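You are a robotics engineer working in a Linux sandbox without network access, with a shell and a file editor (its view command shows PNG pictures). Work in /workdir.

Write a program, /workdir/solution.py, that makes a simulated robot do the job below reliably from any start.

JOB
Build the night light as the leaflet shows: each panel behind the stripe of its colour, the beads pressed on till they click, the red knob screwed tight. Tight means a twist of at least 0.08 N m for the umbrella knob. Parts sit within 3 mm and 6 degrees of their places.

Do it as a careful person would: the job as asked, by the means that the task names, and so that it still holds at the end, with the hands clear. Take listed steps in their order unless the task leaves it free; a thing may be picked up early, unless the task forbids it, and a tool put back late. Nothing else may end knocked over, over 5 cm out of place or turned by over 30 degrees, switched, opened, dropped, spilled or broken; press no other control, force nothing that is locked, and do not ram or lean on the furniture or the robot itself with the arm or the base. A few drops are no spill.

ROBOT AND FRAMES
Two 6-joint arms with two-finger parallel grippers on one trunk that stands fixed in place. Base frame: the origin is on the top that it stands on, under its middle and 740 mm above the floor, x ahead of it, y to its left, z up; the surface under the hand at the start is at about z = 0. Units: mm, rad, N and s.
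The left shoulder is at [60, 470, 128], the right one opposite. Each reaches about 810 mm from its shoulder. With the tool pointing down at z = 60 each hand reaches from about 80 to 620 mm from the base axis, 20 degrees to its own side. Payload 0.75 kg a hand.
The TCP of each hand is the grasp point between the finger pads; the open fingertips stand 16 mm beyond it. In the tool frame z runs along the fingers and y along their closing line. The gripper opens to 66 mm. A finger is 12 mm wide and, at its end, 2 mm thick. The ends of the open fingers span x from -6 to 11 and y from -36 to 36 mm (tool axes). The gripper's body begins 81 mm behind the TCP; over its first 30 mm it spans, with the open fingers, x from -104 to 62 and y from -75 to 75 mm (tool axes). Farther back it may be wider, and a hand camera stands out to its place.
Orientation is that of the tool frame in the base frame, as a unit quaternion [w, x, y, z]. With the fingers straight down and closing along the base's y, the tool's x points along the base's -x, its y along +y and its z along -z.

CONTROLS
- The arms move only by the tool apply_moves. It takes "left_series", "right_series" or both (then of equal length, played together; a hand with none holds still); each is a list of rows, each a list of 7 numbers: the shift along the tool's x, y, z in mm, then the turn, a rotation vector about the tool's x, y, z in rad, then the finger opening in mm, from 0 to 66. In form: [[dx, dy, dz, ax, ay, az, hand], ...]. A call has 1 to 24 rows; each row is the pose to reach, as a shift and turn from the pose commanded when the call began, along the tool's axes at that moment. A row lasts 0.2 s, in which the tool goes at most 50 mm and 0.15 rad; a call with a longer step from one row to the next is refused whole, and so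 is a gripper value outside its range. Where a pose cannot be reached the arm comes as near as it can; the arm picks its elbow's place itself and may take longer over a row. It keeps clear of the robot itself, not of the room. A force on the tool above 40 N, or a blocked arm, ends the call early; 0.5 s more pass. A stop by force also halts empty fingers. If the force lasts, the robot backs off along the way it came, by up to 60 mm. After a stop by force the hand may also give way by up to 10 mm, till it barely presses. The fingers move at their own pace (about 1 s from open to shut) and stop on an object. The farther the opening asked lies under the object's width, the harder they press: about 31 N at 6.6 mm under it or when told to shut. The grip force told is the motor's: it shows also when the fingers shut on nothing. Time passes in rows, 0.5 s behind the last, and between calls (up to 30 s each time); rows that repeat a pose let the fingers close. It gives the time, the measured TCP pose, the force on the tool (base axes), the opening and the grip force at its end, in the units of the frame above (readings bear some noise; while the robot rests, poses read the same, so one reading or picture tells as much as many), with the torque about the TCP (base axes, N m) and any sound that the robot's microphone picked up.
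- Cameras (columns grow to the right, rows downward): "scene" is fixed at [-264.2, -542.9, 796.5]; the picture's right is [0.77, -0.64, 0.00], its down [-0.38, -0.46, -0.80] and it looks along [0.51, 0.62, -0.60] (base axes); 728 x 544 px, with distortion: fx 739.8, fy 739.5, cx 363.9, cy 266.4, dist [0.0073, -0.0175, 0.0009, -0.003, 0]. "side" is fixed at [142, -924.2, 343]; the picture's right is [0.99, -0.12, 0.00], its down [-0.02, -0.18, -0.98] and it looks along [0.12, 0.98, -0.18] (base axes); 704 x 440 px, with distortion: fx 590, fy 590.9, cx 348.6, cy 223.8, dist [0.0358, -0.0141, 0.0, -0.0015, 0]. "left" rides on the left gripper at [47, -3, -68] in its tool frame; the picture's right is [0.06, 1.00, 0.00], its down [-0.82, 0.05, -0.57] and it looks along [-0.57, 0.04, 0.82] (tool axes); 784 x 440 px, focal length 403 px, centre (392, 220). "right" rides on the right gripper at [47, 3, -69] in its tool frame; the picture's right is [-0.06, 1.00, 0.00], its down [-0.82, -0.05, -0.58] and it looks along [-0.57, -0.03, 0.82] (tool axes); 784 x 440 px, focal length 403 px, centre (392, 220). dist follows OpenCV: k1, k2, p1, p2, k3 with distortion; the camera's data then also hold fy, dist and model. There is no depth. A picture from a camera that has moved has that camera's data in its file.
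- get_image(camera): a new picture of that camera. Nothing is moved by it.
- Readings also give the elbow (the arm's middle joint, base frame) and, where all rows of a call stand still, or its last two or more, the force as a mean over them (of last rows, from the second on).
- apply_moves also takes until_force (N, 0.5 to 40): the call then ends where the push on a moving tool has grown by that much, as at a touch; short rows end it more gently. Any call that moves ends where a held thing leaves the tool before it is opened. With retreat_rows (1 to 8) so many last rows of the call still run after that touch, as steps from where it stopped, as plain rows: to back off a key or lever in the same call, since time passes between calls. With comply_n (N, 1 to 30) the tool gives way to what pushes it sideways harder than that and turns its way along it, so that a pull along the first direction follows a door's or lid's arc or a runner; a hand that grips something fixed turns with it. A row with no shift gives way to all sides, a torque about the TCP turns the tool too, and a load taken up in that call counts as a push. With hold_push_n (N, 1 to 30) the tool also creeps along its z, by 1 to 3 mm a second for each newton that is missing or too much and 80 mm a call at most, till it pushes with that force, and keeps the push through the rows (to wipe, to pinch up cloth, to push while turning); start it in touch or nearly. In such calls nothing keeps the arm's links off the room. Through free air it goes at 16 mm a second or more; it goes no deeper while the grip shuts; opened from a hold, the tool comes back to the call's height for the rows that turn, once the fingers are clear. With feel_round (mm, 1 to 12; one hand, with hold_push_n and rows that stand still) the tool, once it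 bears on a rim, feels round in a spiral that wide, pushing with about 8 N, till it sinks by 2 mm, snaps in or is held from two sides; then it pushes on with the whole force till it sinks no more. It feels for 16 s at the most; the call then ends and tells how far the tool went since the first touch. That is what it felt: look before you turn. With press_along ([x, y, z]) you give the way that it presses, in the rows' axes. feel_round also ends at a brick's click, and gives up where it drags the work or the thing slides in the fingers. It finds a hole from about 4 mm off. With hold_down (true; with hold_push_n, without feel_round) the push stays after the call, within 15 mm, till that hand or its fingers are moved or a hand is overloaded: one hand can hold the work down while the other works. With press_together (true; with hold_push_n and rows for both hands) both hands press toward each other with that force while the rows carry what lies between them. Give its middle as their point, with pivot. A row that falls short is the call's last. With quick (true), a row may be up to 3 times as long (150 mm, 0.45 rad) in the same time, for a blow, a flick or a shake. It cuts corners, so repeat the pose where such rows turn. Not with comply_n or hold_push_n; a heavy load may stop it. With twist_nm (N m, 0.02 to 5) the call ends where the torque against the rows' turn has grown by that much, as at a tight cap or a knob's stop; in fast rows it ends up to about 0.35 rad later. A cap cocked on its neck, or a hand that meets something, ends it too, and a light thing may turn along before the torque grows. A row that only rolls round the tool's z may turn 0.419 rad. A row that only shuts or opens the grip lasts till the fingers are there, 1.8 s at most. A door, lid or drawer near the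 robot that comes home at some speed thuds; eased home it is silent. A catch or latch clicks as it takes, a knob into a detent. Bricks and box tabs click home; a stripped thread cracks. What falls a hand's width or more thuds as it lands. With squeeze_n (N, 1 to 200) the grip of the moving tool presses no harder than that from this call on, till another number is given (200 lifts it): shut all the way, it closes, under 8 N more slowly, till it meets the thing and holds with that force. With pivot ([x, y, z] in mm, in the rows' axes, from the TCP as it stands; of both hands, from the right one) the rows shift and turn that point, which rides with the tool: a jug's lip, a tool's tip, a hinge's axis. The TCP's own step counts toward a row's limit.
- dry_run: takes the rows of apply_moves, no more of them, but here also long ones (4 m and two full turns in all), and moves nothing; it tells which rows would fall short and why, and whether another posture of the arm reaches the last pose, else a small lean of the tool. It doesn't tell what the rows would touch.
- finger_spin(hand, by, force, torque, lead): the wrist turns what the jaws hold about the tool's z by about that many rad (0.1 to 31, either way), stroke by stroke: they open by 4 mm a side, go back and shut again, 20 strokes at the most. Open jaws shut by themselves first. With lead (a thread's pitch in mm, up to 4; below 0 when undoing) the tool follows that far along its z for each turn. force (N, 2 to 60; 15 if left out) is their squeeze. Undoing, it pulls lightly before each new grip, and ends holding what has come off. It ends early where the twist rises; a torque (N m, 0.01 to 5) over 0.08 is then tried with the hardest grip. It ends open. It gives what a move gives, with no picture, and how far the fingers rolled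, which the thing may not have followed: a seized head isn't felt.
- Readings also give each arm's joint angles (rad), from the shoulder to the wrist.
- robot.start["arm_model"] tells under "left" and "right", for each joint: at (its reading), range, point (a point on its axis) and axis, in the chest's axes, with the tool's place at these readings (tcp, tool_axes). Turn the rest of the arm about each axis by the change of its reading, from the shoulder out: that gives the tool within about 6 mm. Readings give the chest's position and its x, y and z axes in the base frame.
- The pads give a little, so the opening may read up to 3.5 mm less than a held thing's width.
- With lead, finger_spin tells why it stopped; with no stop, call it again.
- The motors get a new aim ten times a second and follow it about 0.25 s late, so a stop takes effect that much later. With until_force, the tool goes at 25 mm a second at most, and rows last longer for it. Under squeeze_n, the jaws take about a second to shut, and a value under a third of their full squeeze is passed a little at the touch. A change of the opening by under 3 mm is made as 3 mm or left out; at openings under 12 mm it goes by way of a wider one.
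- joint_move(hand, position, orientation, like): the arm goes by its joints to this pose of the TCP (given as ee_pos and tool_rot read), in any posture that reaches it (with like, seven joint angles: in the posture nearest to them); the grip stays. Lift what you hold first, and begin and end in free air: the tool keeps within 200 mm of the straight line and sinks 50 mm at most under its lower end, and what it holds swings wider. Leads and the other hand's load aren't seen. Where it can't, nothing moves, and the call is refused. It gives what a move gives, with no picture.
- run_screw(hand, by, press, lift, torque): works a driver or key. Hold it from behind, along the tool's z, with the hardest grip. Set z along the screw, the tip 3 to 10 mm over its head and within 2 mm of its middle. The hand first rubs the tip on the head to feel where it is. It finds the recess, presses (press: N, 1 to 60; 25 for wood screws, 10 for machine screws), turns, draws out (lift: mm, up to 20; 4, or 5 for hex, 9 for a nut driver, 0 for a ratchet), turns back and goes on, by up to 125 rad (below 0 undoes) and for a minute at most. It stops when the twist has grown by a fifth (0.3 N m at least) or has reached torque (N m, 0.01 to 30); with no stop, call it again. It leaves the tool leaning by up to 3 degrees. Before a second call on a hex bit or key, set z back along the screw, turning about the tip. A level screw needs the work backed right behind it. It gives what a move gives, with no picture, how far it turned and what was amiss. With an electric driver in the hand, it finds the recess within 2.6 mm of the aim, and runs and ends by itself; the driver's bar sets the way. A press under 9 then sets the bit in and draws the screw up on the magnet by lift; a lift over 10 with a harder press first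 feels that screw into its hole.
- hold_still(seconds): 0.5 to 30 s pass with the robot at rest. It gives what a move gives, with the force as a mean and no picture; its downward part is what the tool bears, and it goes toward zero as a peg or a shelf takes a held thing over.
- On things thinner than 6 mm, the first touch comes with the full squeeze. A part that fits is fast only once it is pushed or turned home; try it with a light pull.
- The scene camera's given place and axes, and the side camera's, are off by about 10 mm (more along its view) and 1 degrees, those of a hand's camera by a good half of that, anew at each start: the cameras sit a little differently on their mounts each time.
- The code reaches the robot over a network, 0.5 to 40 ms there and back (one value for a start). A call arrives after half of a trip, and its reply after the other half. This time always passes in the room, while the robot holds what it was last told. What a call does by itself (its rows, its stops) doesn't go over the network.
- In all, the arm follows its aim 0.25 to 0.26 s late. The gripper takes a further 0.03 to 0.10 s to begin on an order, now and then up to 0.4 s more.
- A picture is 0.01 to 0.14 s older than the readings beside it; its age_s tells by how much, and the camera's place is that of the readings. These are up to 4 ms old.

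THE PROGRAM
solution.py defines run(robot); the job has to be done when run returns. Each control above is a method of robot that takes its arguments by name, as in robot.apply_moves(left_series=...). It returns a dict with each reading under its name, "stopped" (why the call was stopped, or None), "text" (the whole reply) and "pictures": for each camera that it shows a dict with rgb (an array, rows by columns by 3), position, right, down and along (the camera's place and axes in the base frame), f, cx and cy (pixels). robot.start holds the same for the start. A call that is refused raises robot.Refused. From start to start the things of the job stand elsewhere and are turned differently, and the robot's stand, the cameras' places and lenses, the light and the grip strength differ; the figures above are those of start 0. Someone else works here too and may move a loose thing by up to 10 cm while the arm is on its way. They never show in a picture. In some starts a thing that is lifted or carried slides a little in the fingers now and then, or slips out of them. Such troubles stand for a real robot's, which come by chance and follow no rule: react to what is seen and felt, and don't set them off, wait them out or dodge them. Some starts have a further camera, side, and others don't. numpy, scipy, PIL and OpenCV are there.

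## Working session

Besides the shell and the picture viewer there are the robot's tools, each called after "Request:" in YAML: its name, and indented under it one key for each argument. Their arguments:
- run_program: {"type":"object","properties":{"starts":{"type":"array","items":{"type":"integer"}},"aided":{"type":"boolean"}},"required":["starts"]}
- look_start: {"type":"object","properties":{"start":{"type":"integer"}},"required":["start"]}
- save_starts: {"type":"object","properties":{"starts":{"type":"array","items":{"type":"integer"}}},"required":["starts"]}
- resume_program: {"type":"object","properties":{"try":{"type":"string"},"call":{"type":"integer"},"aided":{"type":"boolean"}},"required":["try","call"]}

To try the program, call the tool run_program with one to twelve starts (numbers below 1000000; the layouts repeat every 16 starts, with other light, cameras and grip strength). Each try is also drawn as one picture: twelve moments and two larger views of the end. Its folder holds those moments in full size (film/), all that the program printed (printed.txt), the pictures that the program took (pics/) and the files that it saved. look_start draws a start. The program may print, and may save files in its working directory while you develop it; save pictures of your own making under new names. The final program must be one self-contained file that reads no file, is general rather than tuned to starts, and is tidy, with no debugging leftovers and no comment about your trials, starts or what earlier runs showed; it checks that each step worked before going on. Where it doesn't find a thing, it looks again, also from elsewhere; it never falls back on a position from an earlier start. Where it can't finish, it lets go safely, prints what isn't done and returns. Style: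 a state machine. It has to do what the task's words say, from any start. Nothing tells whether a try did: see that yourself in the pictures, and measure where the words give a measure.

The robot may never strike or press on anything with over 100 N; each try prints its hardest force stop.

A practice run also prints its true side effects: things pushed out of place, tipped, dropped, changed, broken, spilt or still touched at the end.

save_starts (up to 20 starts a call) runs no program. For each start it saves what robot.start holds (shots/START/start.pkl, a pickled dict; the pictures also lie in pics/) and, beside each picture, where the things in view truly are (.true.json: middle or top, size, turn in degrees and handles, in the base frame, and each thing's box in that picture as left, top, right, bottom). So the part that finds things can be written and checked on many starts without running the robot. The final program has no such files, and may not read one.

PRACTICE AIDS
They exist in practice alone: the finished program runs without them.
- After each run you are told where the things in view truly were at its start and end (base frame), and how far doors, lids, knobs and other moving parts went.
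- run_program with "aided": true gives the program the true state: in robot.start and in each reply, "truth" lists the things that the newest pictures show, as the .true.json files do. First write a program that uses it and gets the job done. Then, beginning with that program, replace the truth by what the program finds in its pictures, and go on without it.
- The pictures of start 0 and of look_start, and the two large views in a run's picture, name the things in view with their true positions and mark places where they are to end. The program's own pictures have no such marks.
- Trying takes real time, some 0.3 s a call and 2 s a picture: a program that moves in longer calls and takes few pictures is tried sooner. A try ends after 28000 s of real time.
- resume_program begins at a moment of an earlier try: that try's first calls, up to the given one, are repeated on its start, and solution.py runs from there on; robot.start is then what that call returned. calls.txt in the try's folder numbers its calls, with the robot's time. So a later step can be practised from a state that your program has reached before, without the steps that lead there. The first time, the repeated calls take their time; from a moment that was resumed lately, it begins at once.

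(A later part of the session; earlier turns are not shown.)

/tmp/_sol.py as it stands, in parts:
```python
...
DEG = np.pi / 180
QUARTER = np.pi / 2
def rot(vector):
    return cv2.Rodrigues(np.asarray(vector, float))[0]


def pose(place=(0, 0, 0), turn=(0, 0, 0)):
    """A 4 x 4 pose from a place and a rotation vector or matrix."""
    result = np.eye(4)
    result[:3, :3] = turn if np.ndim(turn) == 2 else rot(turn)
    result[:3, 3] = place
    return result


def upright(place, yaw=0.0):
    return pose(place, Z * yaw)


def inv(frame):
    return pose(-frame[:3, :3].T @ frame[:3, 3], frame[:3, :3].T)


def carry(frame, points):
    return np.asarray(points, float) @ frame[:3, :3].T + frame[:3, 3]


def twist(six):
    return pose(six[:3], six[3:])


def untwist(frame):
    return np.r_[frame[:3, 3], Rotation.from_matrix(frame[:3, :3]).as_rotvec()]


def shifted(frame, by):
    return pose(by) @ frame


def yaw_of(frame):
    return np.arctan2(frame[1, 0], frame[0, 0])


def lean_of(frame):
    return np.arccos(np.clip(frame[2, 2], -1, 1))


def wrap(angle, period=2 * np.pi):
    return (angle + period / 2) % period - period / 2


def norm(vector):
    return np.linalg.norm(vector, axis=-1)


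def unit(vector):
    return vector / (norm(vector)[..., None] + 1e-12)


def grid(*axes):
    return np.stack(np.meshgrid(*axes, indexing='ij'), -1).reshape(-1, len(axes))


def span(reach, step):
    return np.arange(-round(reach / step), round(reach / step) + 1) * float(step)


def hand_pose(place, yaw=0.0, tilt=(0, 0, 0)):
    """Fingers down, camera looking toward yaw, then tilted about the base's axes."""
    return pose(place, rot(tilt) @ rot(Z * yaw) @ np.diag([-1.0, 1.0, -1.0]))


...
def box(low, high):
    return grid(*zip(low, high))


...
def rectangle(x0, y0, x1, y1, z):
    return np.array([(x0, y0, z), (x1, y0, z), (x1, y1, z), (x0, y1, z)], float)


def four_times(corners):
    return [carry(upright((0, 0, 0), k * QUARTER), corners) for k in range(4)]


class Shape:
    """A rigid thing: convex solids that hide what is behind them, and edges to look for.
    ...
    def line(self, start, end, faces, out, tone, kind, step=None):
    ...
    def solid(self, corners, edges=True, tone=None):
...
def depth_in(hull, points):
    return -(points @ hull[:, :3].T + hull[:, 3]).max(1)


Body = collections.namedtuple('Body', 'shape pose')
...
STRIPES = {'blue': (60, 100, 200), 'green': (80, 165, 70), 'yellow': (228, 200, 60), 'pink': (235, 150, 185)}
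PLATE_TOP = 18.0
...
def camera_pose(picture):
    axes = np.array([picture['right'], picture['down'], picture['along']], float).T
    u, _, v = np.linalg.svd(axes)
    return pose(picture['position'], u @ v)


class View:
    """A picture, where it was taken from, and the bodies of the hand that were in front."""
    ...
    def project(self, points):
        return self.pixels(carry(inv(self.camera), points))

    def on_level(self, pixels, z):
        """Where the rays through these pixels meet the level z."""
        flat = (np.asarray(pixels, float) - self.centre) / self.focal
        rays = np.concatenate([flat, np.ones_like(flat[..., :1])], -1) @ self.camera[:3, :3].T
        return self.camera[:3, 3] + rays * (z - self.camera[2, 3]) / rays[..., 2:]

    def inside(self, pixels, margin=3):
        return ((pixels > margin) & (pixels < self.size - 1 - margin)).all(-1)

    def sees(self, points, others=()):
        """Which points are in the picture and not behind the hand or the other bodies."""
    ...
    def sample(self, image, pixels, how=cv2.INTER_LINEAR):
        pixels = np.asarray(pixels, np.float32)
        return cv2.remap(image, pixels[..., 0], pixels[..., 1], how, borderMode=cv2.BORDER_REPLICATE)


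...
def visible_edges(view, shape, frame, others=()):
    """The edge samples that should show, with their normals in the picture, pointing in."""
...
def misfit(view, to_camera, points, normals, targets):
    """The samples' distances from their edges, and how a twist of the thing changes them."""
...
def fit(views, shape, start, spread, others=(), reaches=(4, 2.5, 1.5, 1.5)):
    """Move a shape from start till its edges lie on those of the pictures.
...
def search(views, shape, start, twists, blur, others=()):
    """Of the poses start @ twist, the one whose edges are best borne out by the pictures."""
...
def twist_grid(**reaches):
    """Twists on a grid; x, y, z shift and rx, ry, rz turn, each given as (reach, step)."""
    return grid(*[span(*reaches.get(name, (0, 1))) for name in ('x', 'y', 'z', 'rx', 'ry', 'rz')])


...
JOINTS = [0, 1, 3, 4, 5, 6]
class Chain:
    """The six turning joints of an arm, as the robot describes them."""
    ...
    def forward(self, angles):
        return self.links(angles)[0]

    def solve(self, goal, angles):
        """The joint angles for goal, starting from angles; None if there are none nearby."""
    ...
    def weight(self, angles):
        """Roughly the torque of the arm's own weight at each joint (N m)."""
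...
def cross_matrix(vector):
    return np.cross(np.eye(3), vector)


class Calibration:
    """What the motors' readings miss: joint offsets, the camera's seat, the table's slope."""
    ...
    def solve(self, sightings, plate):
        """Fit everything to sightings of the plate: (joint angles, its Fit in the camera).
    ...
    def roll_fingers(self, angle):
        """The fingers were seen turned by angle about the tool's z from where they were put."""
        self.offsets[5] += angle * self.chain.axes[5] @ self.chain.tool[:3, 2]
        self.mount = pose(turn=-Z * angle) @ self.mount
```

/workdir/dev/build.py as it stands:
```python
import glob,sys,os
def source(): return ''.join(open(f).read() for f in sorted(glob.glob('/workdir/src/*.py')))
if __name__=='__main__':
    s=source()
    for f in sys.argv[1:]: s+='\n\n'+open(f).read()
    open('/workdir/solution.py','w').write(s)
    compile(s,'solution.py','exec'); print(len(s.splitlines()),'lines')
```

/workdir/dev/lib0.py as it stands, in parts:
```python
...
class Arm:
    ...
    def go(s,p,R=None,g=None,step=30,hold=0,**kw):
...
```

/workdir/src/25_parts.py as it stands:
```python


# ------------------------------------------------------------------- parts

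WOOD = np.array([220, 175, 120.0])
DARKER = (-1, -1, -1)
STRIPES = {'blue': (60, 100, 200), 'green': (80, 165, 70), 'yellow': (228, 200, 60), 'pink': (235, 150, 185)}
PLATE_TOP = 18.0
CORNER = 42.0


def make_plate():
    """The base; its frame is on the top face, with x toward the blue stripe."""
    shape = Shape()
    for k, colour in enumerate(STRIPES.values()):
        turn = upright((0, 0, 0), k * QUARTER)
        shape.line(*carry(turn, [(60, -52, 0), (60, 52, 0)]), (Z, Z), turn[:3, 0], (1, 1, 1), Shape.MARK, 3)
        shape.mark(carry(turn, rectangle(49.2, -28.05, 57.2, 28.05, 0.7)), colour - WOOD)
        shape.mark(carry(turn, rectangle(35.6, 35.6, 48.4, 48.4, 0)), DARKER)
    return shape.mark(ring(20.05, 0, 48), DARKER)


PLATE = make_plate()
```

View /workdir/v/a.png

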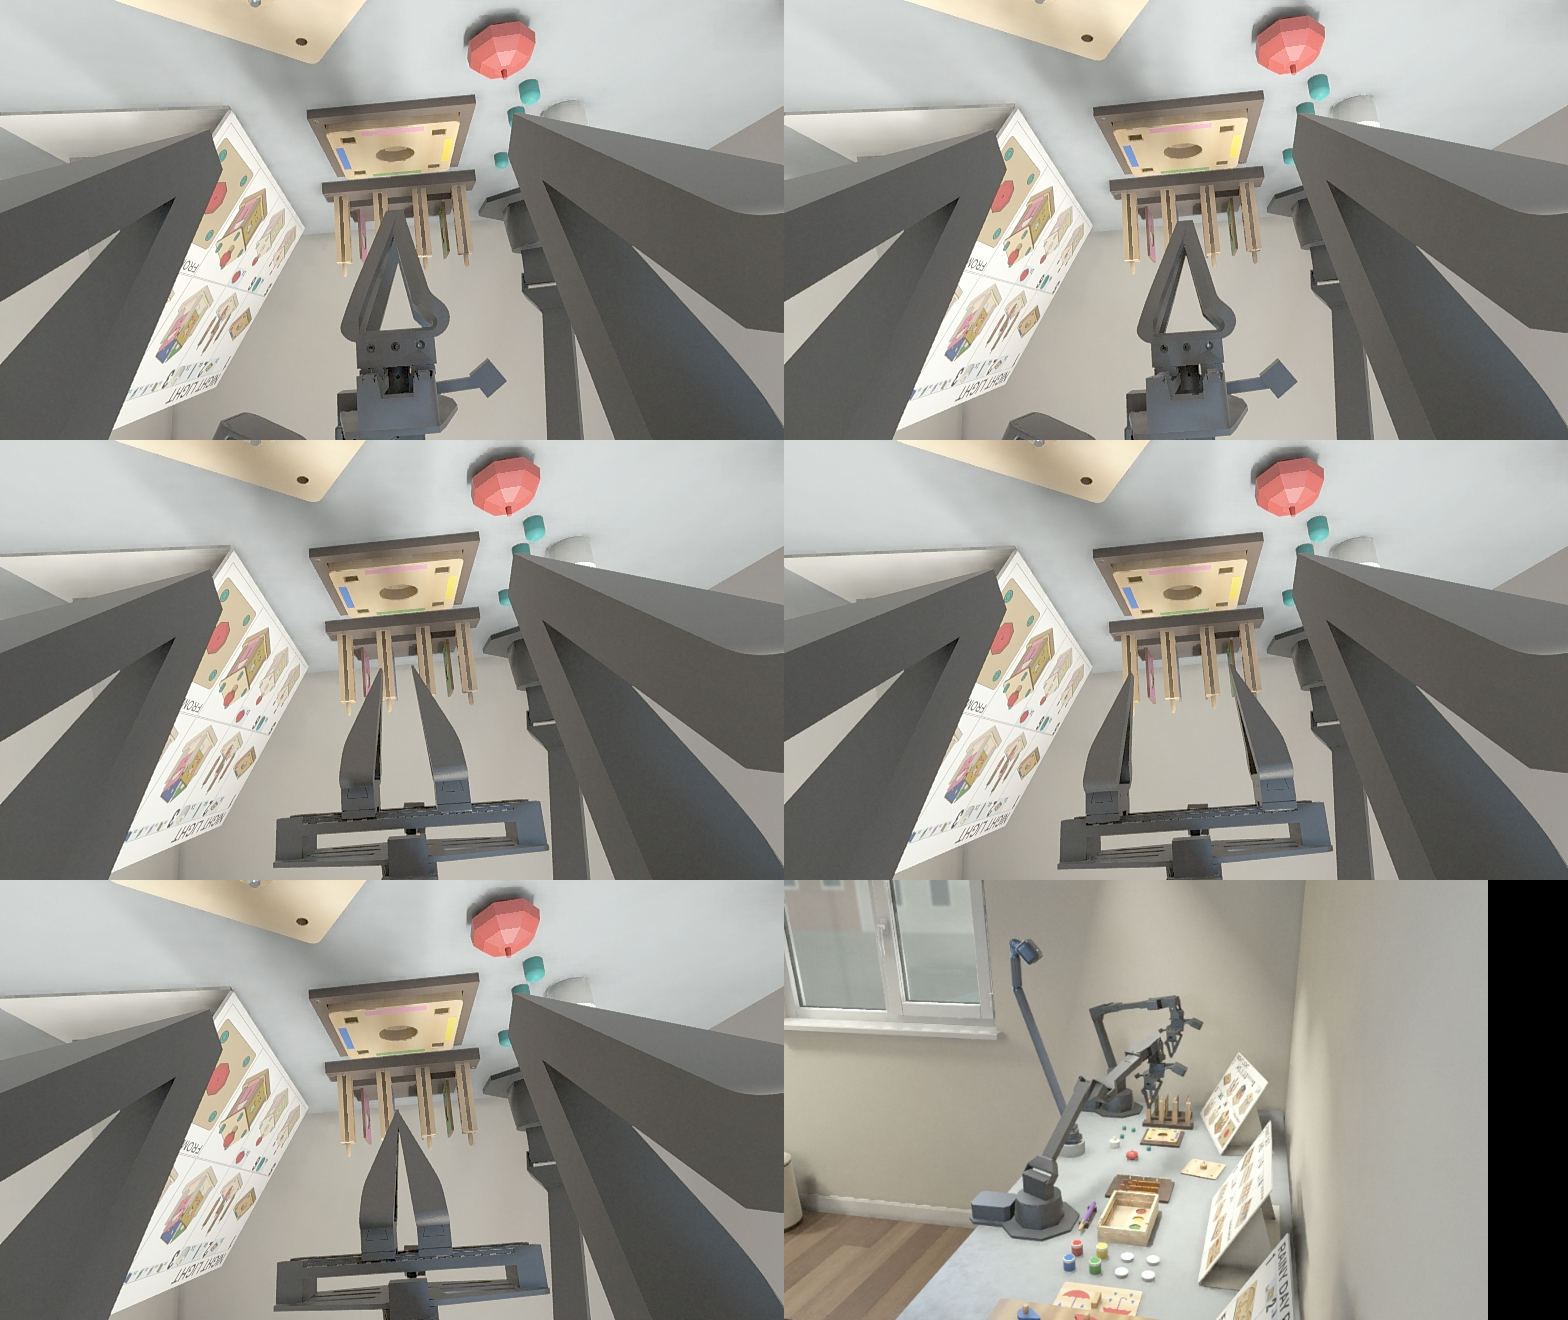

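```bash
cd /workdir && cat >> src/25_parts.py <<'E'

OPEN = 66.0
PAD_X, TIP_Z = 3.5, 15.0
CAMERA_PLACE = np.array([47.0, -3.0, -69.0])


def make_finger(side):
    """One finger in the tool's frame, with the jaws shut."""
    flip = np.array([1.0, side, 1.0])
    shape = Shape()
    shape.solid(flip * np.vstack([rectangle(-1.3, 0, 8.8, 1.7, 14.75), rectangle(-17.6, 4.4, 17.3, 21.5, -30)]), False)
    shape.solid(flip * np.vstack([rectangle(-17.6, 4.4, 19, 23, -28), rectangle(-26, 5, 32, 27, -36),
                                  rectangle(-31, 6, 36, 28, -47), rectangle(-27, 6, 30, 28, -81)]), False)
    for start, end, out in (((8.76, -0.07, 14.75), (-1.33, -0.07, 14.75), -Y),
                            ((8.58, 1.72, 14.75), (14.41, 14.98, -15), X + Y),
                            ((-1.33, -0.07, 14.75), (-17.57, 4.42, -30), -X - Y)):
        eye = unit(CAMERA_PLACE)
        shape.line(flip * start, flip * end, (eye, eye), unit(flip * out), DARKER, Shape.MARK, 1.5)
    return shape


FINGERS = {side: make_finger(side) for side in (-1, 1)}


def fingers_at(hand, gap):
    return [Body(shape, hand @ pose(Y * side * gap / 2)) for side, shape in FINGERS.items()]


def finger_outline(gap):
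    shape = Shape()
    for finger, frame in fingers_at(np.eye(4), gap):
        shape.edges = np.vstack([shape.edges, finger.edges + np.r_[frame[:3, 3], np.zeros(16)]])
    return shape
E
cat > src/47_motion.py <<'E'


class Friction:
    """How far each soft joint trails its command, learned from the moves made so far."""

    def __init__(self):
        usual = [[0, 0, 2.5, 0], [0, -2.6, 0, 1.5], [-7, 0, 5, 0], [0, 0, 3.5, 0], [0, 0, 5, 0], [0, 0, 2.5, 0]]
        self.values = np.array(usual) / 1000
        self.doubt = np.tile(np.diag([3, 0.8, 2, 0.4]) ** 2 / 1e6, (6, 1, 1))

    @staticmethod
    def terms(torque, ways):
        return np.c_[np.ones(6), torque, ways, ways * np.abs(torque)]

    def lag(self, torque, ways):
        return (self.terms(torque, ways) * self.values).sum(1)

    def learn(self, torque, ways, lag, moved):
        for joint, terms in enumerate(self.terms(torque, ways)):
            surprise = lag[joint] - terms @ self.values[joint]
            if moved[joint] and abs(surprise) < 0.02:
                pull = self.doubt[joint] @ terms
                gain = pull / (terms @ pull + 0.002 ** 2)
                self.values[joint] += gain * surprise
                self.doubt[joint] += np.diag([0.15, 0, 0.1, 0]) ** 2 / 1e6 - np.outer(gain, pull)


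class Trouble(Exception):
    """A step did not go as it should."""


class Arm:
    """One arm, moved and read in true coordinates."""

    WALL_GAP = 113.0

    def __init__(self, robot, side):
        start = robot.start
        self.robot, self.side = robot, side
        chest = pose(start['chest position'], np.array(start['chest axes']).T)
        self.chain = Chain(start['arm_model'][side], chest)
        self.shoulder = self.chain.points[1]
        self.friction = Friction()
        self.reply = start
        self.mounts = [inv(self.told_pose()) @ camera_pose(start['pictures'][side])]
        self.calibration = Calibration(self.chain, self.mounts[0])
        self.opening = OPEN
        self.command = None
        self.take(start)
        self.goal = self.hand

    # What the arm tells.

    def reading(self, name):
        return np.array(self.reply[f'{self.side}_{name}'], float)

    def told_pose(self):
        return pose(self.reading('ee_pos'), Rotation.from_quat(np.roll(self.reading('tool_rot'), -1)).as_matrix())

    def take(self, reply):
        self.reply = reply
        rough = self.reading('joint angles')[JOINTS]
        exact = self.chain.solve(self.told_pose(), rough)
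        self.angles = rough if exact is None else exact
        self.gap = float(self.reading('finger_gap'))
        self.force = self.reading('contact_force')
        if 'commanded pose is now the measured' in reply['text']:
            self.command = self.told_pose()
            self.goal = self.hand

    @property
    def hand(self):
        return self.calibration.hand(self.angles)

    def angles_at(self, view):
        angles = self.chain.solve(view.told @ inv(self.calibration.told_mount), self.angles)
        return self.angles if angles is None else angles

    def look(self):
        view = View(self.robot.get_image(camera=self.side)['pictures'][self.side])
        self.mounts.append(inv(self.told_pose()) @ view.told)
        self.angles = self.angles_at(view)
        return self.place_view(view, self.angles)

    def place_view(self, view, angles):
        view.hand = self.calibration.hand(angles)
        view.camera = view.hand @ self.calibration.mount
        view.blockers = fingers_at(view.hand, self.gap)
        return view

    # Where the arm can go.

    def polar(self, hand):
        """A hand's pose as seen from the shoulder: radius, bearing, height, tilt and spin."""
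        dx, dy = hand[:2, 3] - self.shoulder[:2]
        bearing = np.arctan2(dy, dx)
        turn = rot(-Z * bearing) @ hand[:3, :3] @ hand_pose(0)[:3, :3]
        tilt = unit(np.cross(Z, turn[:, 2])) * lean_of(turn)
        return np.r_[np.hypot(dx, dy), bearing, hand[2, 3], tilt[:2], yaw_of(rot(-tilt) @ turn)]

    def from_polar(self, values):
        radius, bearing, z, roll, pitch, spin = values
        return upright((*self.shoulder[:2], 0), bearing) @ hand_pose((radius, 0, z), spin, (roll, pitch, 0))

    def posture(self, hand):
        """The joint angles for a pose, or None if it is out of reach or the arm would hit the wall."""
        _, bearing, *_, spin = self.polar(hand)
        angles = self.calibration.angles(hand, np.array([-bearing, 0.2, 1.8, 0, 1.1, spin]))
        if angles is None:
            return None
        low, high = self.chain.limits
        swing = angles[0] * np.sign(self.shoulder[1])
        heel = (300 * np.sin(-angles[1]) + 20) * np.sin(swing) + 35 * np.cos(swing)
        free = (low + 0.04 < angles).all() and (angles < high - 0.04).all() and angles[2] > 0.5
        return angles if free and heel < self.WALL_GAP else None

    def way_to(self, start, goal, stride):
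        """Poses from start to goal, a row apart, slower toward the end."""
        first, last = self.polar(start), self.polar(goal)
        change = np.abs(last - first)
        length = norm(np.r_[change[0], change[1] * max(first[0], last[0]), change[2]])
        turn = norm(np.r_[change[3:5], change[1] + change[5]])
        count = int(np.ceil(max(length / stride, turn / 0.11, 1)))
        stops = np.arange(1, count + 1) / count
        if length / count > 12 or turn / count > 0.05:
            stops = np.r_[stops[:-1], 1 - 0.3 / count, 1]
        return [self.from_polar(first + stop * (last - first)) for stop in stops]

    # Moving.

    def jump(self, goal):
        """Go by the joints; afterwards the commanded pose is known exactly."""
        angles = self.posture(goal)
        if angles is None:
            raise Trouble('a pose is out of reach')
        ways = np.sign(angles - self.angles)
        command = self.chain.forward(angles + self.friction.lag(self.chain.weight(angles), ways))
        quaternion = np.roll(Rotation.from_matrix(command[:3, :3]).as_quat(), 1)
        self.command, self.goal = command, goal
        self.take(self.robot.joint_move(hand=self.side, position=command[:3, 3].tolist(),
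                                        orientation=quaternion.tolist(), like=np.insert(angles, 2, 0).tolist()))

    def play(self, commands, **options):
        """Send commanded poses as rows; returns why the call was stopped, if it was."""
        for first in range(0, len(commands), 24):
            lot = commands[first:first + 24]
            rows = [[*untwist(inv(self.command) @ command).tolist(), float(self.opening)] for command in lot]
            reply = self.robot.apply_moves(**{f'{self.side}_series': rows}, **options)
            self.command = lot[-1]
            self.take(reply)
            if reply['stopped']:
                return reply['stopped']
        return None

    def move(self, *goals, stride=36.0, opening=None, extra=0.0, **options):
        """Go through the goals, with the joints' sag and friction made up for."""
        self.opening = self.opening if opening is None else opening
        commands, angles, start = [], self.angles, self.goal
        for goal in goals:
            path = self.way_to(start, goal, stride)
            for hand in path:
                ahead = self.calibration.angles(hand, angles)
                if ahead is None:
                    raise Trouble('a move leads out of reach')
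                ways = np.clip((ahead - angles) * len(path) / 0.0008, -1, 1)
                lag = self.friction.lag(self.chain.weight(ahead), ways)
                commands += self.rows_to(commands[-1] if commands else self.command,
                                         self.chain.forward(ahead + lag + extra))
                angles = ahead
            start = goal
        before, self.goal = self.angles, goals[-1]
        stopped = self.play(commands, **options)
        if not stopped and not options:
            moved = (self.angles - before) * ways > 0.004
            self.friction.learn(self.chain.weight(angles), ways, angles + lag + extra - self.angles, moved)
        return stopped

    @staticmethod
    def rows_to(start, end):
        step = untwist(inv(start) @ end)
        count = int(max(norm(step[:3]) / 49, norm(step[3:]) / 0.147)) + 1
        return [start @ twist(step * (k + 1) / count) for k in range(count)]

    def grip(self, opening, **options):
        self.opening = opening
        self.play([self.command], **options)
E
cat > dev/harness.py <<'E'


# ======================= development harness =======================
import pickle as _pk, os as _os, time as _tm, zlib as _zl
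np.set_printoptions(precision=2, suppress=True, linewidth=200)
class Rec:
    def __init__(s, robot):
        s._r = robot; s.start = robot.start; s.Refused = robot.Refused; s.n = 0
        s.f = open('rec.pkl', 'wb'); s._put(('start', {}, robot.start))
    def _put(s, item):
        _pk.dump(item, s.f); s.f.flush()
    def __getattr__(s, name):
        fn = getattr(s._r, name)
        def call(**kw):
            s.n += 1
            try: r = fn(**kw)
            except s.Refused as e:
                s._put((name, kw, ('refused', str(e)))); raise
            s._put((name, kw, r))
            if 'leant' in r['text'] or 'out of reach' in r['text']: print('!!', s.n, [l for l in r['text'].splitlines() if 'leant' in l or 'out of reach' in l])
            return r
        return call
def prose(r): return ' | '.join(l for l in r['text'].splitlines() if not l.startswith(('left_', 'right_', 'chest', 'time_s')))
def shave(v):
    return dict(rgb=v.image.round().clip(0,255).astype('u1'), camera=v.camera, hand=v.hand)
E
cat > dev/tour.py <<'E'
from S import *
class Fake: pass
st=pickle.load(open('../shots/0/start.pkl','rb')); r=Fake(); r.start=st
arm=Arm(r,'left'); cal=arm.calibration; B=upright((300,185,18))
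pic=st['pictures']['left']; rng=np.random.default_rng(0)
def aim(target,yaw,tilt,dist,ang=17):
    H=hand_pose((0,0,0),yaw,rot(Z*yaw)@np.r_[tilt,0]); d=np.array([-np.sin(ang*DEG),0,np.cos(ang*DEG)])
    return shifted(H,np.array(target)-carry(H,CAMERA_PLACE+d*dist))
def camjac(q):
    def cam(x):
        v=x*cal.SPREAD; cal.take(v); return inv(upright((300+v[15],185+v[16],18),v[17]))@cal.hand(q)@cal.mount
    c0=cam(np.zeros(18)); Jm=np.array([untwist(inv(c0)@cam(e*.01))/.01 for e in np.eye(18)]).T; cal.take(np.zeros(15)); return Jm
cands=[]
for yaw in range(-150,61,30):
  for roll in(-25,0,25):
    for pitch in(-20,0,20):
      for dist in(190,230,270,330):
        H=aim(B[:3,3],yaw*DEG,np.array([roll,pitch])*DEG,dist,21)
        pts=carry(H,np.vstack([box((-104,-75,-111),(62,75,-81)),box((-6,-36,0),(11,36,16))]))
        if pts[:,2].min()<(150 if pts[:,1].max()>250 else 110) or pts[:,0].max()>440: continue
        if arm.posture(H) is None or any(arm.posture(shifted(H,d)) is None for d in((0,50,0),(-10,0,10))): continue
        q=arm.posture(H); v=View(pic,H@cal.mount,H,fingers_at(H,66)); e=visible_edges(v,PLATE,B)
        if len(e.points)<330: continue
        M=inv(v.camera)@B; _,Jm=misfit(v,M,e.points,e.normals,e.points[:,:2]); I=Jm.T@Jm*1.5
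        t=M[:3,:3]; A=np.block([[t,cross_matrix(M[:3,3])@t],[0*t,t]]); C=A@np.linalg.inv(I)@A.T+np.diag([.15]*3+[.0004]*3)**2
        Jc=camjac(q); cands.append(((yaw,roll,pitch,dist),Jc.T@np.linalg.inv(C)@Jc,len(e.points),H[:3,3]))
print(len(cands))
# task: tool point error (relative to plate) at work poses
def tj(H,tip):
    q=arm.posture(H)
    def f(x):
        v=x*cal.SPREAD; cal.take(v); return carry(inv(upright((300+v[15],185+v[16],18),v[17]))@cal.hand(q),tip)
    f0=f(np.zeros(18)); Jm=np.array([(f(e*.01)-f0)/.01 for e in np.eye(18)]).T; cal.take(np.zeros(15)); return Jm
TJ=np.vstack([tj(hand_pose(p,y*DEG),(0,0,40)) for p in((300,185,70),(300,185,150),(330,315,70),(300,410,100),(150,200,20),(200,0,20)) for y in(-90,-45,0)])
def cost(I): return np.sqrt(np.mean(np.diag(TJ@np.linalg.inv(I)@TJ.T)))
for n in(7,9,12):
    sel=list(rng.choice(len(cands),n))
    for it in range(4):
        for k in range(n):
            I=np.eye(18)+sum(cands[j][1] for i,j in enumerate(sel) if i!=k); sel[k]=int(np.argmin([cost(I+c[1])+1e3*(j in sel[:k]+sel[k+1:]) for j,c in enumerate(cands)]))
    print(n,cost(np.eye(18)+sum(cands[j][1] for j in sel)))
    for j in sorted(sel): print('  ',cands[j][0],cands[j][2],cands[j][3])
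E
cd dev; python3 tour.py
```

```text
61
7 0.22058542643851764
   (-150, -25, 20, 230) 500 [320.09 120.76 152.05]
   (-120, 25, -20, 330) 540 [294.44 357.3  198.36]
   (-30, -25, -20, 330) 540 [221.77 341.49 195.88]
   (-30, 25, -20, 330) 540 [127.7  179.44 198.36]
   (-30, 25, 20, 230) 498 [283.01 125.26 154.53]
   (30, -25, 20, 270) 531 [270.68 262.99 188.46]
   (30, 25, -20, 270) 538 [241.45  71.09 157.99]
9 0.1917700292254185
   (-150, -25, 20, 230) 500 [320.09 120.76 152.05]
   (-150, 25, 0, 270) 529 [305.77 274.53 185.18]
   (-120, 25, -20, 330) 540 [294.44 357.3  198.36]
   (-30, -25, -20, 330) 540 [221.77 341.49 195.88]
   (-30, 25, -20, 330) 540 [127.7  179.44 198.36]
   (-30, 25, 20, 230) 498 [283.01 125.26 154.53]
   (30, -25, 20, 270) 531 [270.68 262.99 188.46]
   (30, 25, -20, 270) 538 [241.45  71.09 157.99]
   (60, -25, -20, 330) 540 [143.51 106.77 195.88]
12 0.1710834267053533
   (-150, -25, 20, 230) 500 [320.09 120.76 152.05]
   (-150, 25, 0, 270) 529 [305.77 274.53 185.18]
   (-120, 25, -20, 330) 540 [294.44 357.3  198.36]
   (-90, 0, -20, 270) 540 [303.   294.37 173.01]
   (-90, 25, 20, 230) 501 [239.77 169.84 154.53]
   (-30, -25, -20, 330) 540 [221.77 341.49 195.88]
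   (-30, 25, -20, 330) 540 [127.7  179.44 198.36]
   (-30, 25, 20, 230) 498 [283.01 125.26 154.53]
   (0, 25, -20, 270) 540 [192.34 115.63 157.99]
   (30, -25, 20, 270) 531 [270.68 262.99 188.46]
   (30, 25, -20, 270) 538 [241.45  71.09 157.99]
   (60, -25, -20, 330) 540 [143.51 106.77 195.88]
```

```bash
cd /workdir/dev; cat > tour2.py <<'E'
from S import *
class Fake: pass
st=pickle.load(open('../shots/0/start.pkl','rb')); r=Fake(); r.start=st
arm=Arm(r,'left'); cal=arm.calibration; B=upright((300,185,18)); pic=st['pictures']['left']
def aim(target,yaw,tilt,dist,ang=17):
    H=hand_pose((0,0,0),yaw,rot(Z*yaw)@np.r_[tilt,0]); d=np.array([-np.sin(ang*DEG),0,np.cos(ang*DEG)])
    return shifted(H,np.array(target)-carry(H,CAMERA_PLACE+d*dist))
cells=grid(np.arange(40,561,20),np.arange(-180,521,20),[9.])
d=norm(cells[:,:2]-[60,470]); cells=cells[(d>125)&(d<760)&(norm(cells[:,:2])>60)&~((cells[:,0]>460)&(cells[:,1]>80))]
block=Shape().solid(box((205,300,0),(395,450,100)),False)
cells=cells[depth_in(block.hulls[0],cells)<0]
v=View(pic)
def cover(H):
    v.camera=H@cal.mount; v.blockers=fingers_at(H,66); ray=v.camera[:3,3]-cells
    return v.sees(cells,[Body(block,np.eye(4))])&(norm(ray)<480)&(unit(ray)[:,2]>.6)&v.inside(v.project(cells),12)
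tour=[(-150,-25,20,230),(-150,25,0,270),(-120,25,-20,330),(-30,-25,-20,330),(-30,25,-20,330),(-30,25,20,230),(30,-25,20,270),(30,25,-20,270),(60,-25,-20,330)]
n0=sum(cover(aim(B[:3,3],y*DEG,np.array([a,b])*DEG,dd,21))*1 for y,a,b,dd in tour)
print('tour',np.bincount(n0))
C=[]
for rad in(300,380,460,540):
  for be in(-80,-65,-50,-35,-20,-5):
    for spin in(-150,-120,-90,-45,0,45,90,120,150):
      for z in(220,280):
       for pitch in(-20,0,20):
        H=arm.from_polar([rad,be*DEG,z,0,pitch*DEG,spin*DEG]); pts=carry(H,np.vstack([box((-104,-75,-200),(62,75,-81)),box((-6,-36,0),(11,36,16))]))
        if pts[:,0].max()>500 or norm(pts[:,:2]).min()<110 or pts[:,1].max()>560 or arm.posture(H) is None or arm.posture(shifted(H,(0,10,10))) is None: continue
        C.append(((rad,be,z,pitch,spin),cover(H),H[:3,3]))
print(len(C),len(cells))
W=np.array([0,1,1.7,2]+[2]*30)
for n in(5,6,7):
    sel=[0]*n
    for it in range(4):
        for k in range(n):
            m=sum(C[j][1]*1 for i,j in enumerate(sel) if i!=k); sel[k]=int(np.argmax([W[m+c[1]].sum() for c in C]))
    m=sum(C[j][1]*1 for j in sel); print(n,np.bincount(m),np.bincount(np.minimum(m+n0,4)))
    for j in sorted(sel): print('  ',C[j][0],C[j][2])
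    print(cells[m==0][:,:2].T)
E
python3 tour2.py
```

```text
tour [413  72  55  57  27  27  11  11  10  23]
477 706
5 [100 105 213 262  26] [100  93 145 111 257]
   (380, -65, 280, -20, -150) [220.49 125.6  280.  ]
   (460, -65, 280, 0, -90) [254.3  53.1 280. ]
   (460, -65, 220, 0, 45) [254.3  53.1 220. ]
   (460, -65, 280, 0, 90) [254.3  53.1 280. ]
   (460, -50, 280, -20, -150) [355.58 117.62 280.  ]
[[  40.   40.   60.  140.  160.  160.  160.  180.  180.  180.  180.  180.  180.  180.  200.  200.  200.  200.  200.  200.  200.  200.  220.  220.  220.  220.  240.  240.  240.  240.  260.  260.
   260.  260.  280.  280.  280.  280.  300.  300.  300.  300.  320.  320.  320.  320.  340.  340.  340.  340.  360.  360.  360.  360.  380.  380.  380.  380.  400.  400.  400.  400.  400.  400.
   400.  400.  400.  400.  420.  420.  420.  420.  420.  420.  420.  420.  420.  440.  440.  440.  440.  440.  440.  440.  440.  440.  440.  460.  460.  460.  460.  460.  460.  460.  460.  460.
   460.  460.  560.  560.]
 [-180. -160. -180.  360. -180. -160.  380. -180. -160. -140.  380.  400.  420.  520.  380.  400.  420.  440.  460.  480.  500.  520.  460.  480.  500.  520.  460.  480.  500.  520.  460.  480.
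   500.  520.  460.  480.  500.  520.  460.  480.  500.  520.  460.  480.  500.  520.  460.  480.  500.  520.  460.  480.  500.  520.  460.  480.  500.  520.  340.  360.  380.  400.  420.  440.
   460.  480.  500.  520.  360.  380.  400.  420.  440.  460.  480.  500.  520.  340.  360.  380.  400.  420.  440.  460.  480.  500.  520.  320.  340.  360.  380.  400.  420.  440.  460.  480.
   500.  520. -100.  -80.]]
6 [ 66 111 167 245 106  11] [ 66 102 130 102 306]
   (380, -65, 280, 0, -120) [220.49 125.6  280.  ]
   (380, -20, 220, -20, -150) [416.98 340.03 220.  ]
   (460, -65, 280, 0, -90) [254.3  53.1 280. ]
   (460, -65, 220, 0, 45) [254.3  53.1 220. ]
   (460, -50, 280, -20, -150) [355.58 117.62 280.  ]
   (540, -65, 280, -20, 150) [288.11 -19.41 280.  ]
[[  40.   40.   40.   40.   40.   60.   60.   60.   80.   80.  100.  100.  180.  180.  200.  200.  200.  200.  200.  200.  200.  200.  200.  200.  200.  220.  220.  220.  220.  240.  240.  240.
   240.  260.  260.  260.  260.  280.  280.  280.  280.  300.  300.  300.  300.  320.  320.  320.  320.  340.  340.  340.  340.  360.  360.  360.  380.  380.  380.  380.  400.  400.  420.  460.
   460.  460.]
 [-180. -160.  300.  320.  340. -180.  320.  340.  320.  340.  320.  340. -180.  520.  320.  340.  360.  380.  400.  420.  440.  460.  480.  500.  520.  460.  480.  500.  520.  460.  480.  500.
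   520.  460.  480.  500.  520.  460.  480.  500.  520.  460.  480.  500.  520.  460.  480.  500.  520.  460.  480.  500.  520.  460.  480.  520. -160. -140.  460.  480. -180. -160. -180.  480.
   500.  520.]]
7 [ 46  98 149 264 134  15] [ 46  92  90 146 332]
   (300, -80, 280, 0, 150) [111.99 174.56 280.  ]
   (380, -65, 280, -20, -150) [220.49 125.6  280.  ]
   (380, -20, 220, -20, -150) [416.98 340.03 220.  ]
   (460, -65, 280, 0, -45) [254.3  53.1 280. ]
   (460, -65, 280, 0, 0) [254.3  53.1 280. ]
   (460, -65, 220, 0, 45) [254.3  53.1 220. ]
   (460, -50, 280, -20, -150) [355.58 117.62 280.  ]
[[  60.   60.   80.  180.  200.  200.  200.  200.  220.  220.  220.  220.  240.  240.  240.  240.  260.  260.  260.  260.  280.  280.  280.  280.  300.  300.  300.  300.  320.  320.  320.  320.
   340.  340.  340.  340.  360.  360.  360.  380.  380.  460.  460.  460.  560.  560.]
 [ -40.  -20.  -20.  520.  460.  480.  500.  520.  460.  480.  500.  520.  460.  480.  500.  520.  460.  480.  500.  520.  460.  480.  500.  520.  460.  480.  500.  520.  460.  480.  500.  520.
   460.  480.  500.  520.  460.  480.  520.  460.  480.  480.  500.  520. -100.  -80.]]
```

```bash
cd /workdir; cat > src/35_colour.py <<'E'


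# Each colour's hue and hue tolerance (degrees) and its range of saturation.
HUES = {'wood': (33, 11, 0.16, 0.68), 'yellow': (53, 9, 0.5, 1), 'green': (115, 28, 0.33, 1),
        'teal': (174, 16, 0.4, 1), 'blue': (218, 20, 0.42, 1), 'pink': (332, 16, 0.2, 0.8),
        'red': (0, 10, 0.48, 1)}


def colour_masks(view):
    """Which pixels have which colour, judged against the grey of the table."""
    some = view.image[::6, ::6].reshape(-1, 3)
    plain = some[(some.max(1) > 60) & (np.ptp(some, axis=1) < 0.25 * some.max(1))]
    grey = np.median(plain, 0) if len(plain) > 50 else np.full(3, 150.0)
    hue, saturation, value = cv2.split(cv2.cvtColor((view.image / grey).astype(np.float32), cv2.COLOR_RGB2HSV))
    masks = {name: (np.abs(wrap(hue - centre, 360)) < width) & (saturation > low) & (saturation <= high) & (value > 0.2)
             for name, (centre, width, low, high) in HUES.items()}
    masks['wood'] &= value > 0.55
    masks['white'] = (saturation < 0.16) & (value > 1.1)
    masks['dark'] = value < 0.55
    return masks


def mask_dark_fingers(view):
    """Before the camera's seat is known, the fingers are told by their colour."""
    dark = (view.image.max(2) < 55) & (np.ptp(view.image, axis=2) < 13)
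    square = np.ones((9, 9), np.uint8)
    view.usable = cv2.dilate(cv2.morphologyEx(dark.astype(np.uint8), cv2.MORPH_OPEN, square), square) == 0
    view.blockers = []
    return view


def spot_plate(view):
    """A rough pose of the base from the colours of its stripes, and how well they agree."""
    masks = colour_masks(view)
    spots = {name: carry(upright((0, 0, 0), k * QUARTER), grid([53], span(24, 8), [0])) for k, name in enumerate(STRIPES)}
    spots['wood'] = np.vstack(four_times(grid([32], [-20, 0, 20], [0])))
    wood = np.argwhere(masks['wood'][::3, ::3])[:, ::-1] * 3
    places = np.unique((view.on_level(wood, PLATE_TOP) / 5).round(), axis=0) * 5
    places = places[norm(places - view.camera[:3, 3]) < 600]
    if not len(places):
        return np.eye(4), 0.0
    yaws = np.arange(48) * np.pi / 24
    worth = np.zeros((len(yaws), len(places)))
    for name, points in spots.items():
        mask = cv2.GaussianBlur(cv2.dilate(masks[name].astype(np.float32), np.ones((7, 7))), (0, 0), 2)
        for row, yaw in zip(worth, yaws):
            row += view.sample(mask, view.project(places[:, None] + points @ rot(Z * yaw).T)).mean(1) / len(spots)
    turn, place = np.unravel_index(worth.argmax(), worth.shape)
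    return upright((*places[place, :2], PLATE_TOP), yaws[turn]), worth.max()


def sight_plate(view, guess, reach):
    """Fit the base in one picture whose camera pose is only roughly known."""
    start = search([view], PLATE, guess, twist_grid(x=(reach, 1.5), y=(reach, 1.5)), 3)
    return fit([view], PLATE, start, np.r_[30, 30, 30, 0.1, 0.1, 0.1], reaches=(12, 8, 5, 3, 2, 1.5))
E
cat > dev/exp1.py <<'E'
TOUR=[(-150,-25,20,230),(-150,25,0,270),(-120,25,-20,330),(-30,-25,-20,330),(30,-25,20,270),(60,-25,-20,330),(30,25,-20,270),(-30,25,-20,330),(-30,25,20,230)]
def aim(target,yaw,tilt,dist,ang=21):
    H=hand_pose((0,0,0),yaw,rot(Z*yaw)@np.r_[tilt,0]); d=np.array([-np.sin(ang*DEG),0,np.cos(ang*DEG)])
    return shifted(H,np.array(target)-carry(H,CAMERA_PLACE+d*dist))
def calibrate(robot,LOG):
    arm=Arm(robot,'left'); right=Arm(robot,'right')
    if right.hand[1,3]>-300: right.jump(hand_pose((380,-440,240)))
    arm.jump(hand_pose((290,330,250),-80*DEG))
    v=mask_dark_fingers(arm.look()); guess,w=spot_plate(v); f=sight_plate(v,guess,9); print('spot',guess[:3,3],w,f.share,f.count,f.pose[:3,3])
    plate=upright((*f.pose[:2,3],18),yaw_of(f.pose)); views=[v]; seen=[(arm.angles,f._replace(pose=inv(v.camera)@f.pose))]; Q=[arm.angles]
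    for y,a,b,d in TOUR:
        H=aim(plate[:3,3],y*DEG,np.array([a,b])*DEG,d)
        if arm.posture(H) is None: print('skip',y,a,b,d); continue
        arm.move(H); v=mask_dark_fingers(arm.look()); f=sight_plate(v,plate,36); views.append(v); Q.append(arm.angles)
        if f.share>.7 and f.count>200: seen.append((arm.angles,f._replace(pose=inv(v.camera)@f.pose)))
        else: print('bad',y,a,b,d,f.share,f.count)
    m0=arm.mounts[0]; mount=m0@twist(np.mean([untwist(inv(m0)@m) for m in arm.mounts],0))
    seen=[(arm.chain.solve(arm.chain.forward(q)@m0@inv(mount),q),f) for q,f in seen]; Q=[arm.chain.solve(arm.chain.forward(q)@m0@inv(mount),q) for q in Q]
    cal=arm.calibration=Calibration(arm.chain,mount); plate,mis=cal.solve(seen,plate)
    print('misfit',mis,'plate',plate[:3,3],yaw_of(plate)/DEG)
    fv=[]
    for v in views[1::2]:
        v.camera=cal.mount; v.usable[:]=True; fv.append(v)
    f=fit(fv,finger_outline(arm.gap),np.eye(4),np.r_[0,0,0,0,0,.05],reaches=(12,8,4,2,1.5)); f2=fit(fv,finger_outline(arm.gap),f.pose,np.r_[1,1,1,0,0,.05],reaches=(3,2,1.5))
    print('fingers',untwist(f.pose)[5]/DEG,f.share,'free',untwist(f2.pose)*[1,1,1,57,57,57],f2.share)
    cal.roll_fingers(untwist(f.pose)[5]); print('off',cal.offsets/DEG,untwist(inv(mount)@cal.mount)*[1,1,1,57,57,57])
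    for v,q in zip(views,Q): LOG.append(('tour',shave(arm.place_view(v,q))))
    arm.goal=arm.hand
    return arm,right,plate
def run(robot):
    robot=Rec(robot); LOG=[]; t=_tm.time()
    arm,right,plate=calibrate(robot,LOG)
    def shot(tag,H):
        if arm.posture(H) is None: print('unreachable',tag); return
        arm.move(H); e=untwist(inv(H)@arm.hand); LOG.append((tag,shave(arm.look()))); E.append(e)
    E=[]
    for rad,be,z,pitch,spin in [(380,-65,280,-20,-150),(460,-50,280,-20,-150),(380,-20,220,-20,-150),(330,-20,230,0,-90),(460,-65,280,0,-45),(460,-65,280,0,0),(460,-65,220,0,45),(320,-30,220,0,30),(460,-50,260,0,120),(300,-80,280,0,150)]:
        shot('survey',arm.from_polar([rad,be*DEG,z,0,pitch*DEG,spin*DEG]))
    print('move err rms',np.sqrt(np.mean(np.square(E),0))*[1,1,1,57,57,57]); print(arm.friction.values.T*1e3)
    _pk.dump((plate,arm.calibration.mount,LOG),open('log.pkl','wb')); print(arm.reply['time_s'],_tm.time()-t)
E
python3 dev/build.py dev/harness.py dev/exp1.py; cd dev; cat > t4.py <<'E'
from S import *
for s in (0,3):
    st,log=pickle.load(open(f'../runs/003_start{s}/log.pkl','rb'))
    for e in [e for e in log if 'pic' in e][:45:9]:
        t=time.time(); v=mask_dark_fingers(View(e['pic'])); g,w=spot_plate(v); t=time.time()-t; f=sight_plate(v,g,9); print(g[:3,3],yaw_of(g)/DEG,w,f.share,f.count,t)
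E
python3 t4.py
```

```text
831 lines
[295. 190.  18.] 0.0 0.9776457995176315 0.9981481481481481 540 0.3506631851196289
[310. 190.  18.] 0.0 0.9060096144676208 0.9796296296296296 540 0.2723376750946045
[295. 190.  18.] 0.0 0.9003536105155945 0.9291497975708503 494 0.40761518478393555
[290. 200.  18.] 0.0 0.9964539855718613 0.9962962962962963 540 0.26331329345703125
[295. 205.  18.] 0.0 0.9618047475814819 0.9849624060150376 532 0.27709412574768066
[300. 175.  18.] 0.0 0.8709884509444237 0.9888888888888889 540 0.3691365718841553
[295. 175.  18.] 0.0 0.9963205754756927 0.9722222222222222 540 0.31427764892578125
[295. 180.  18.] 0.0 0.9636340141296387 0.9256198347107438 484 0.5538954734802246
[305. 175.  18.] 0.0 0.9955948889255524 0.9851851851851852 540 0.3551137447357178
[300. 175.  18.] 0.0 0.9623394906520844 0.9833333333333333 540 0.299410343170166
```

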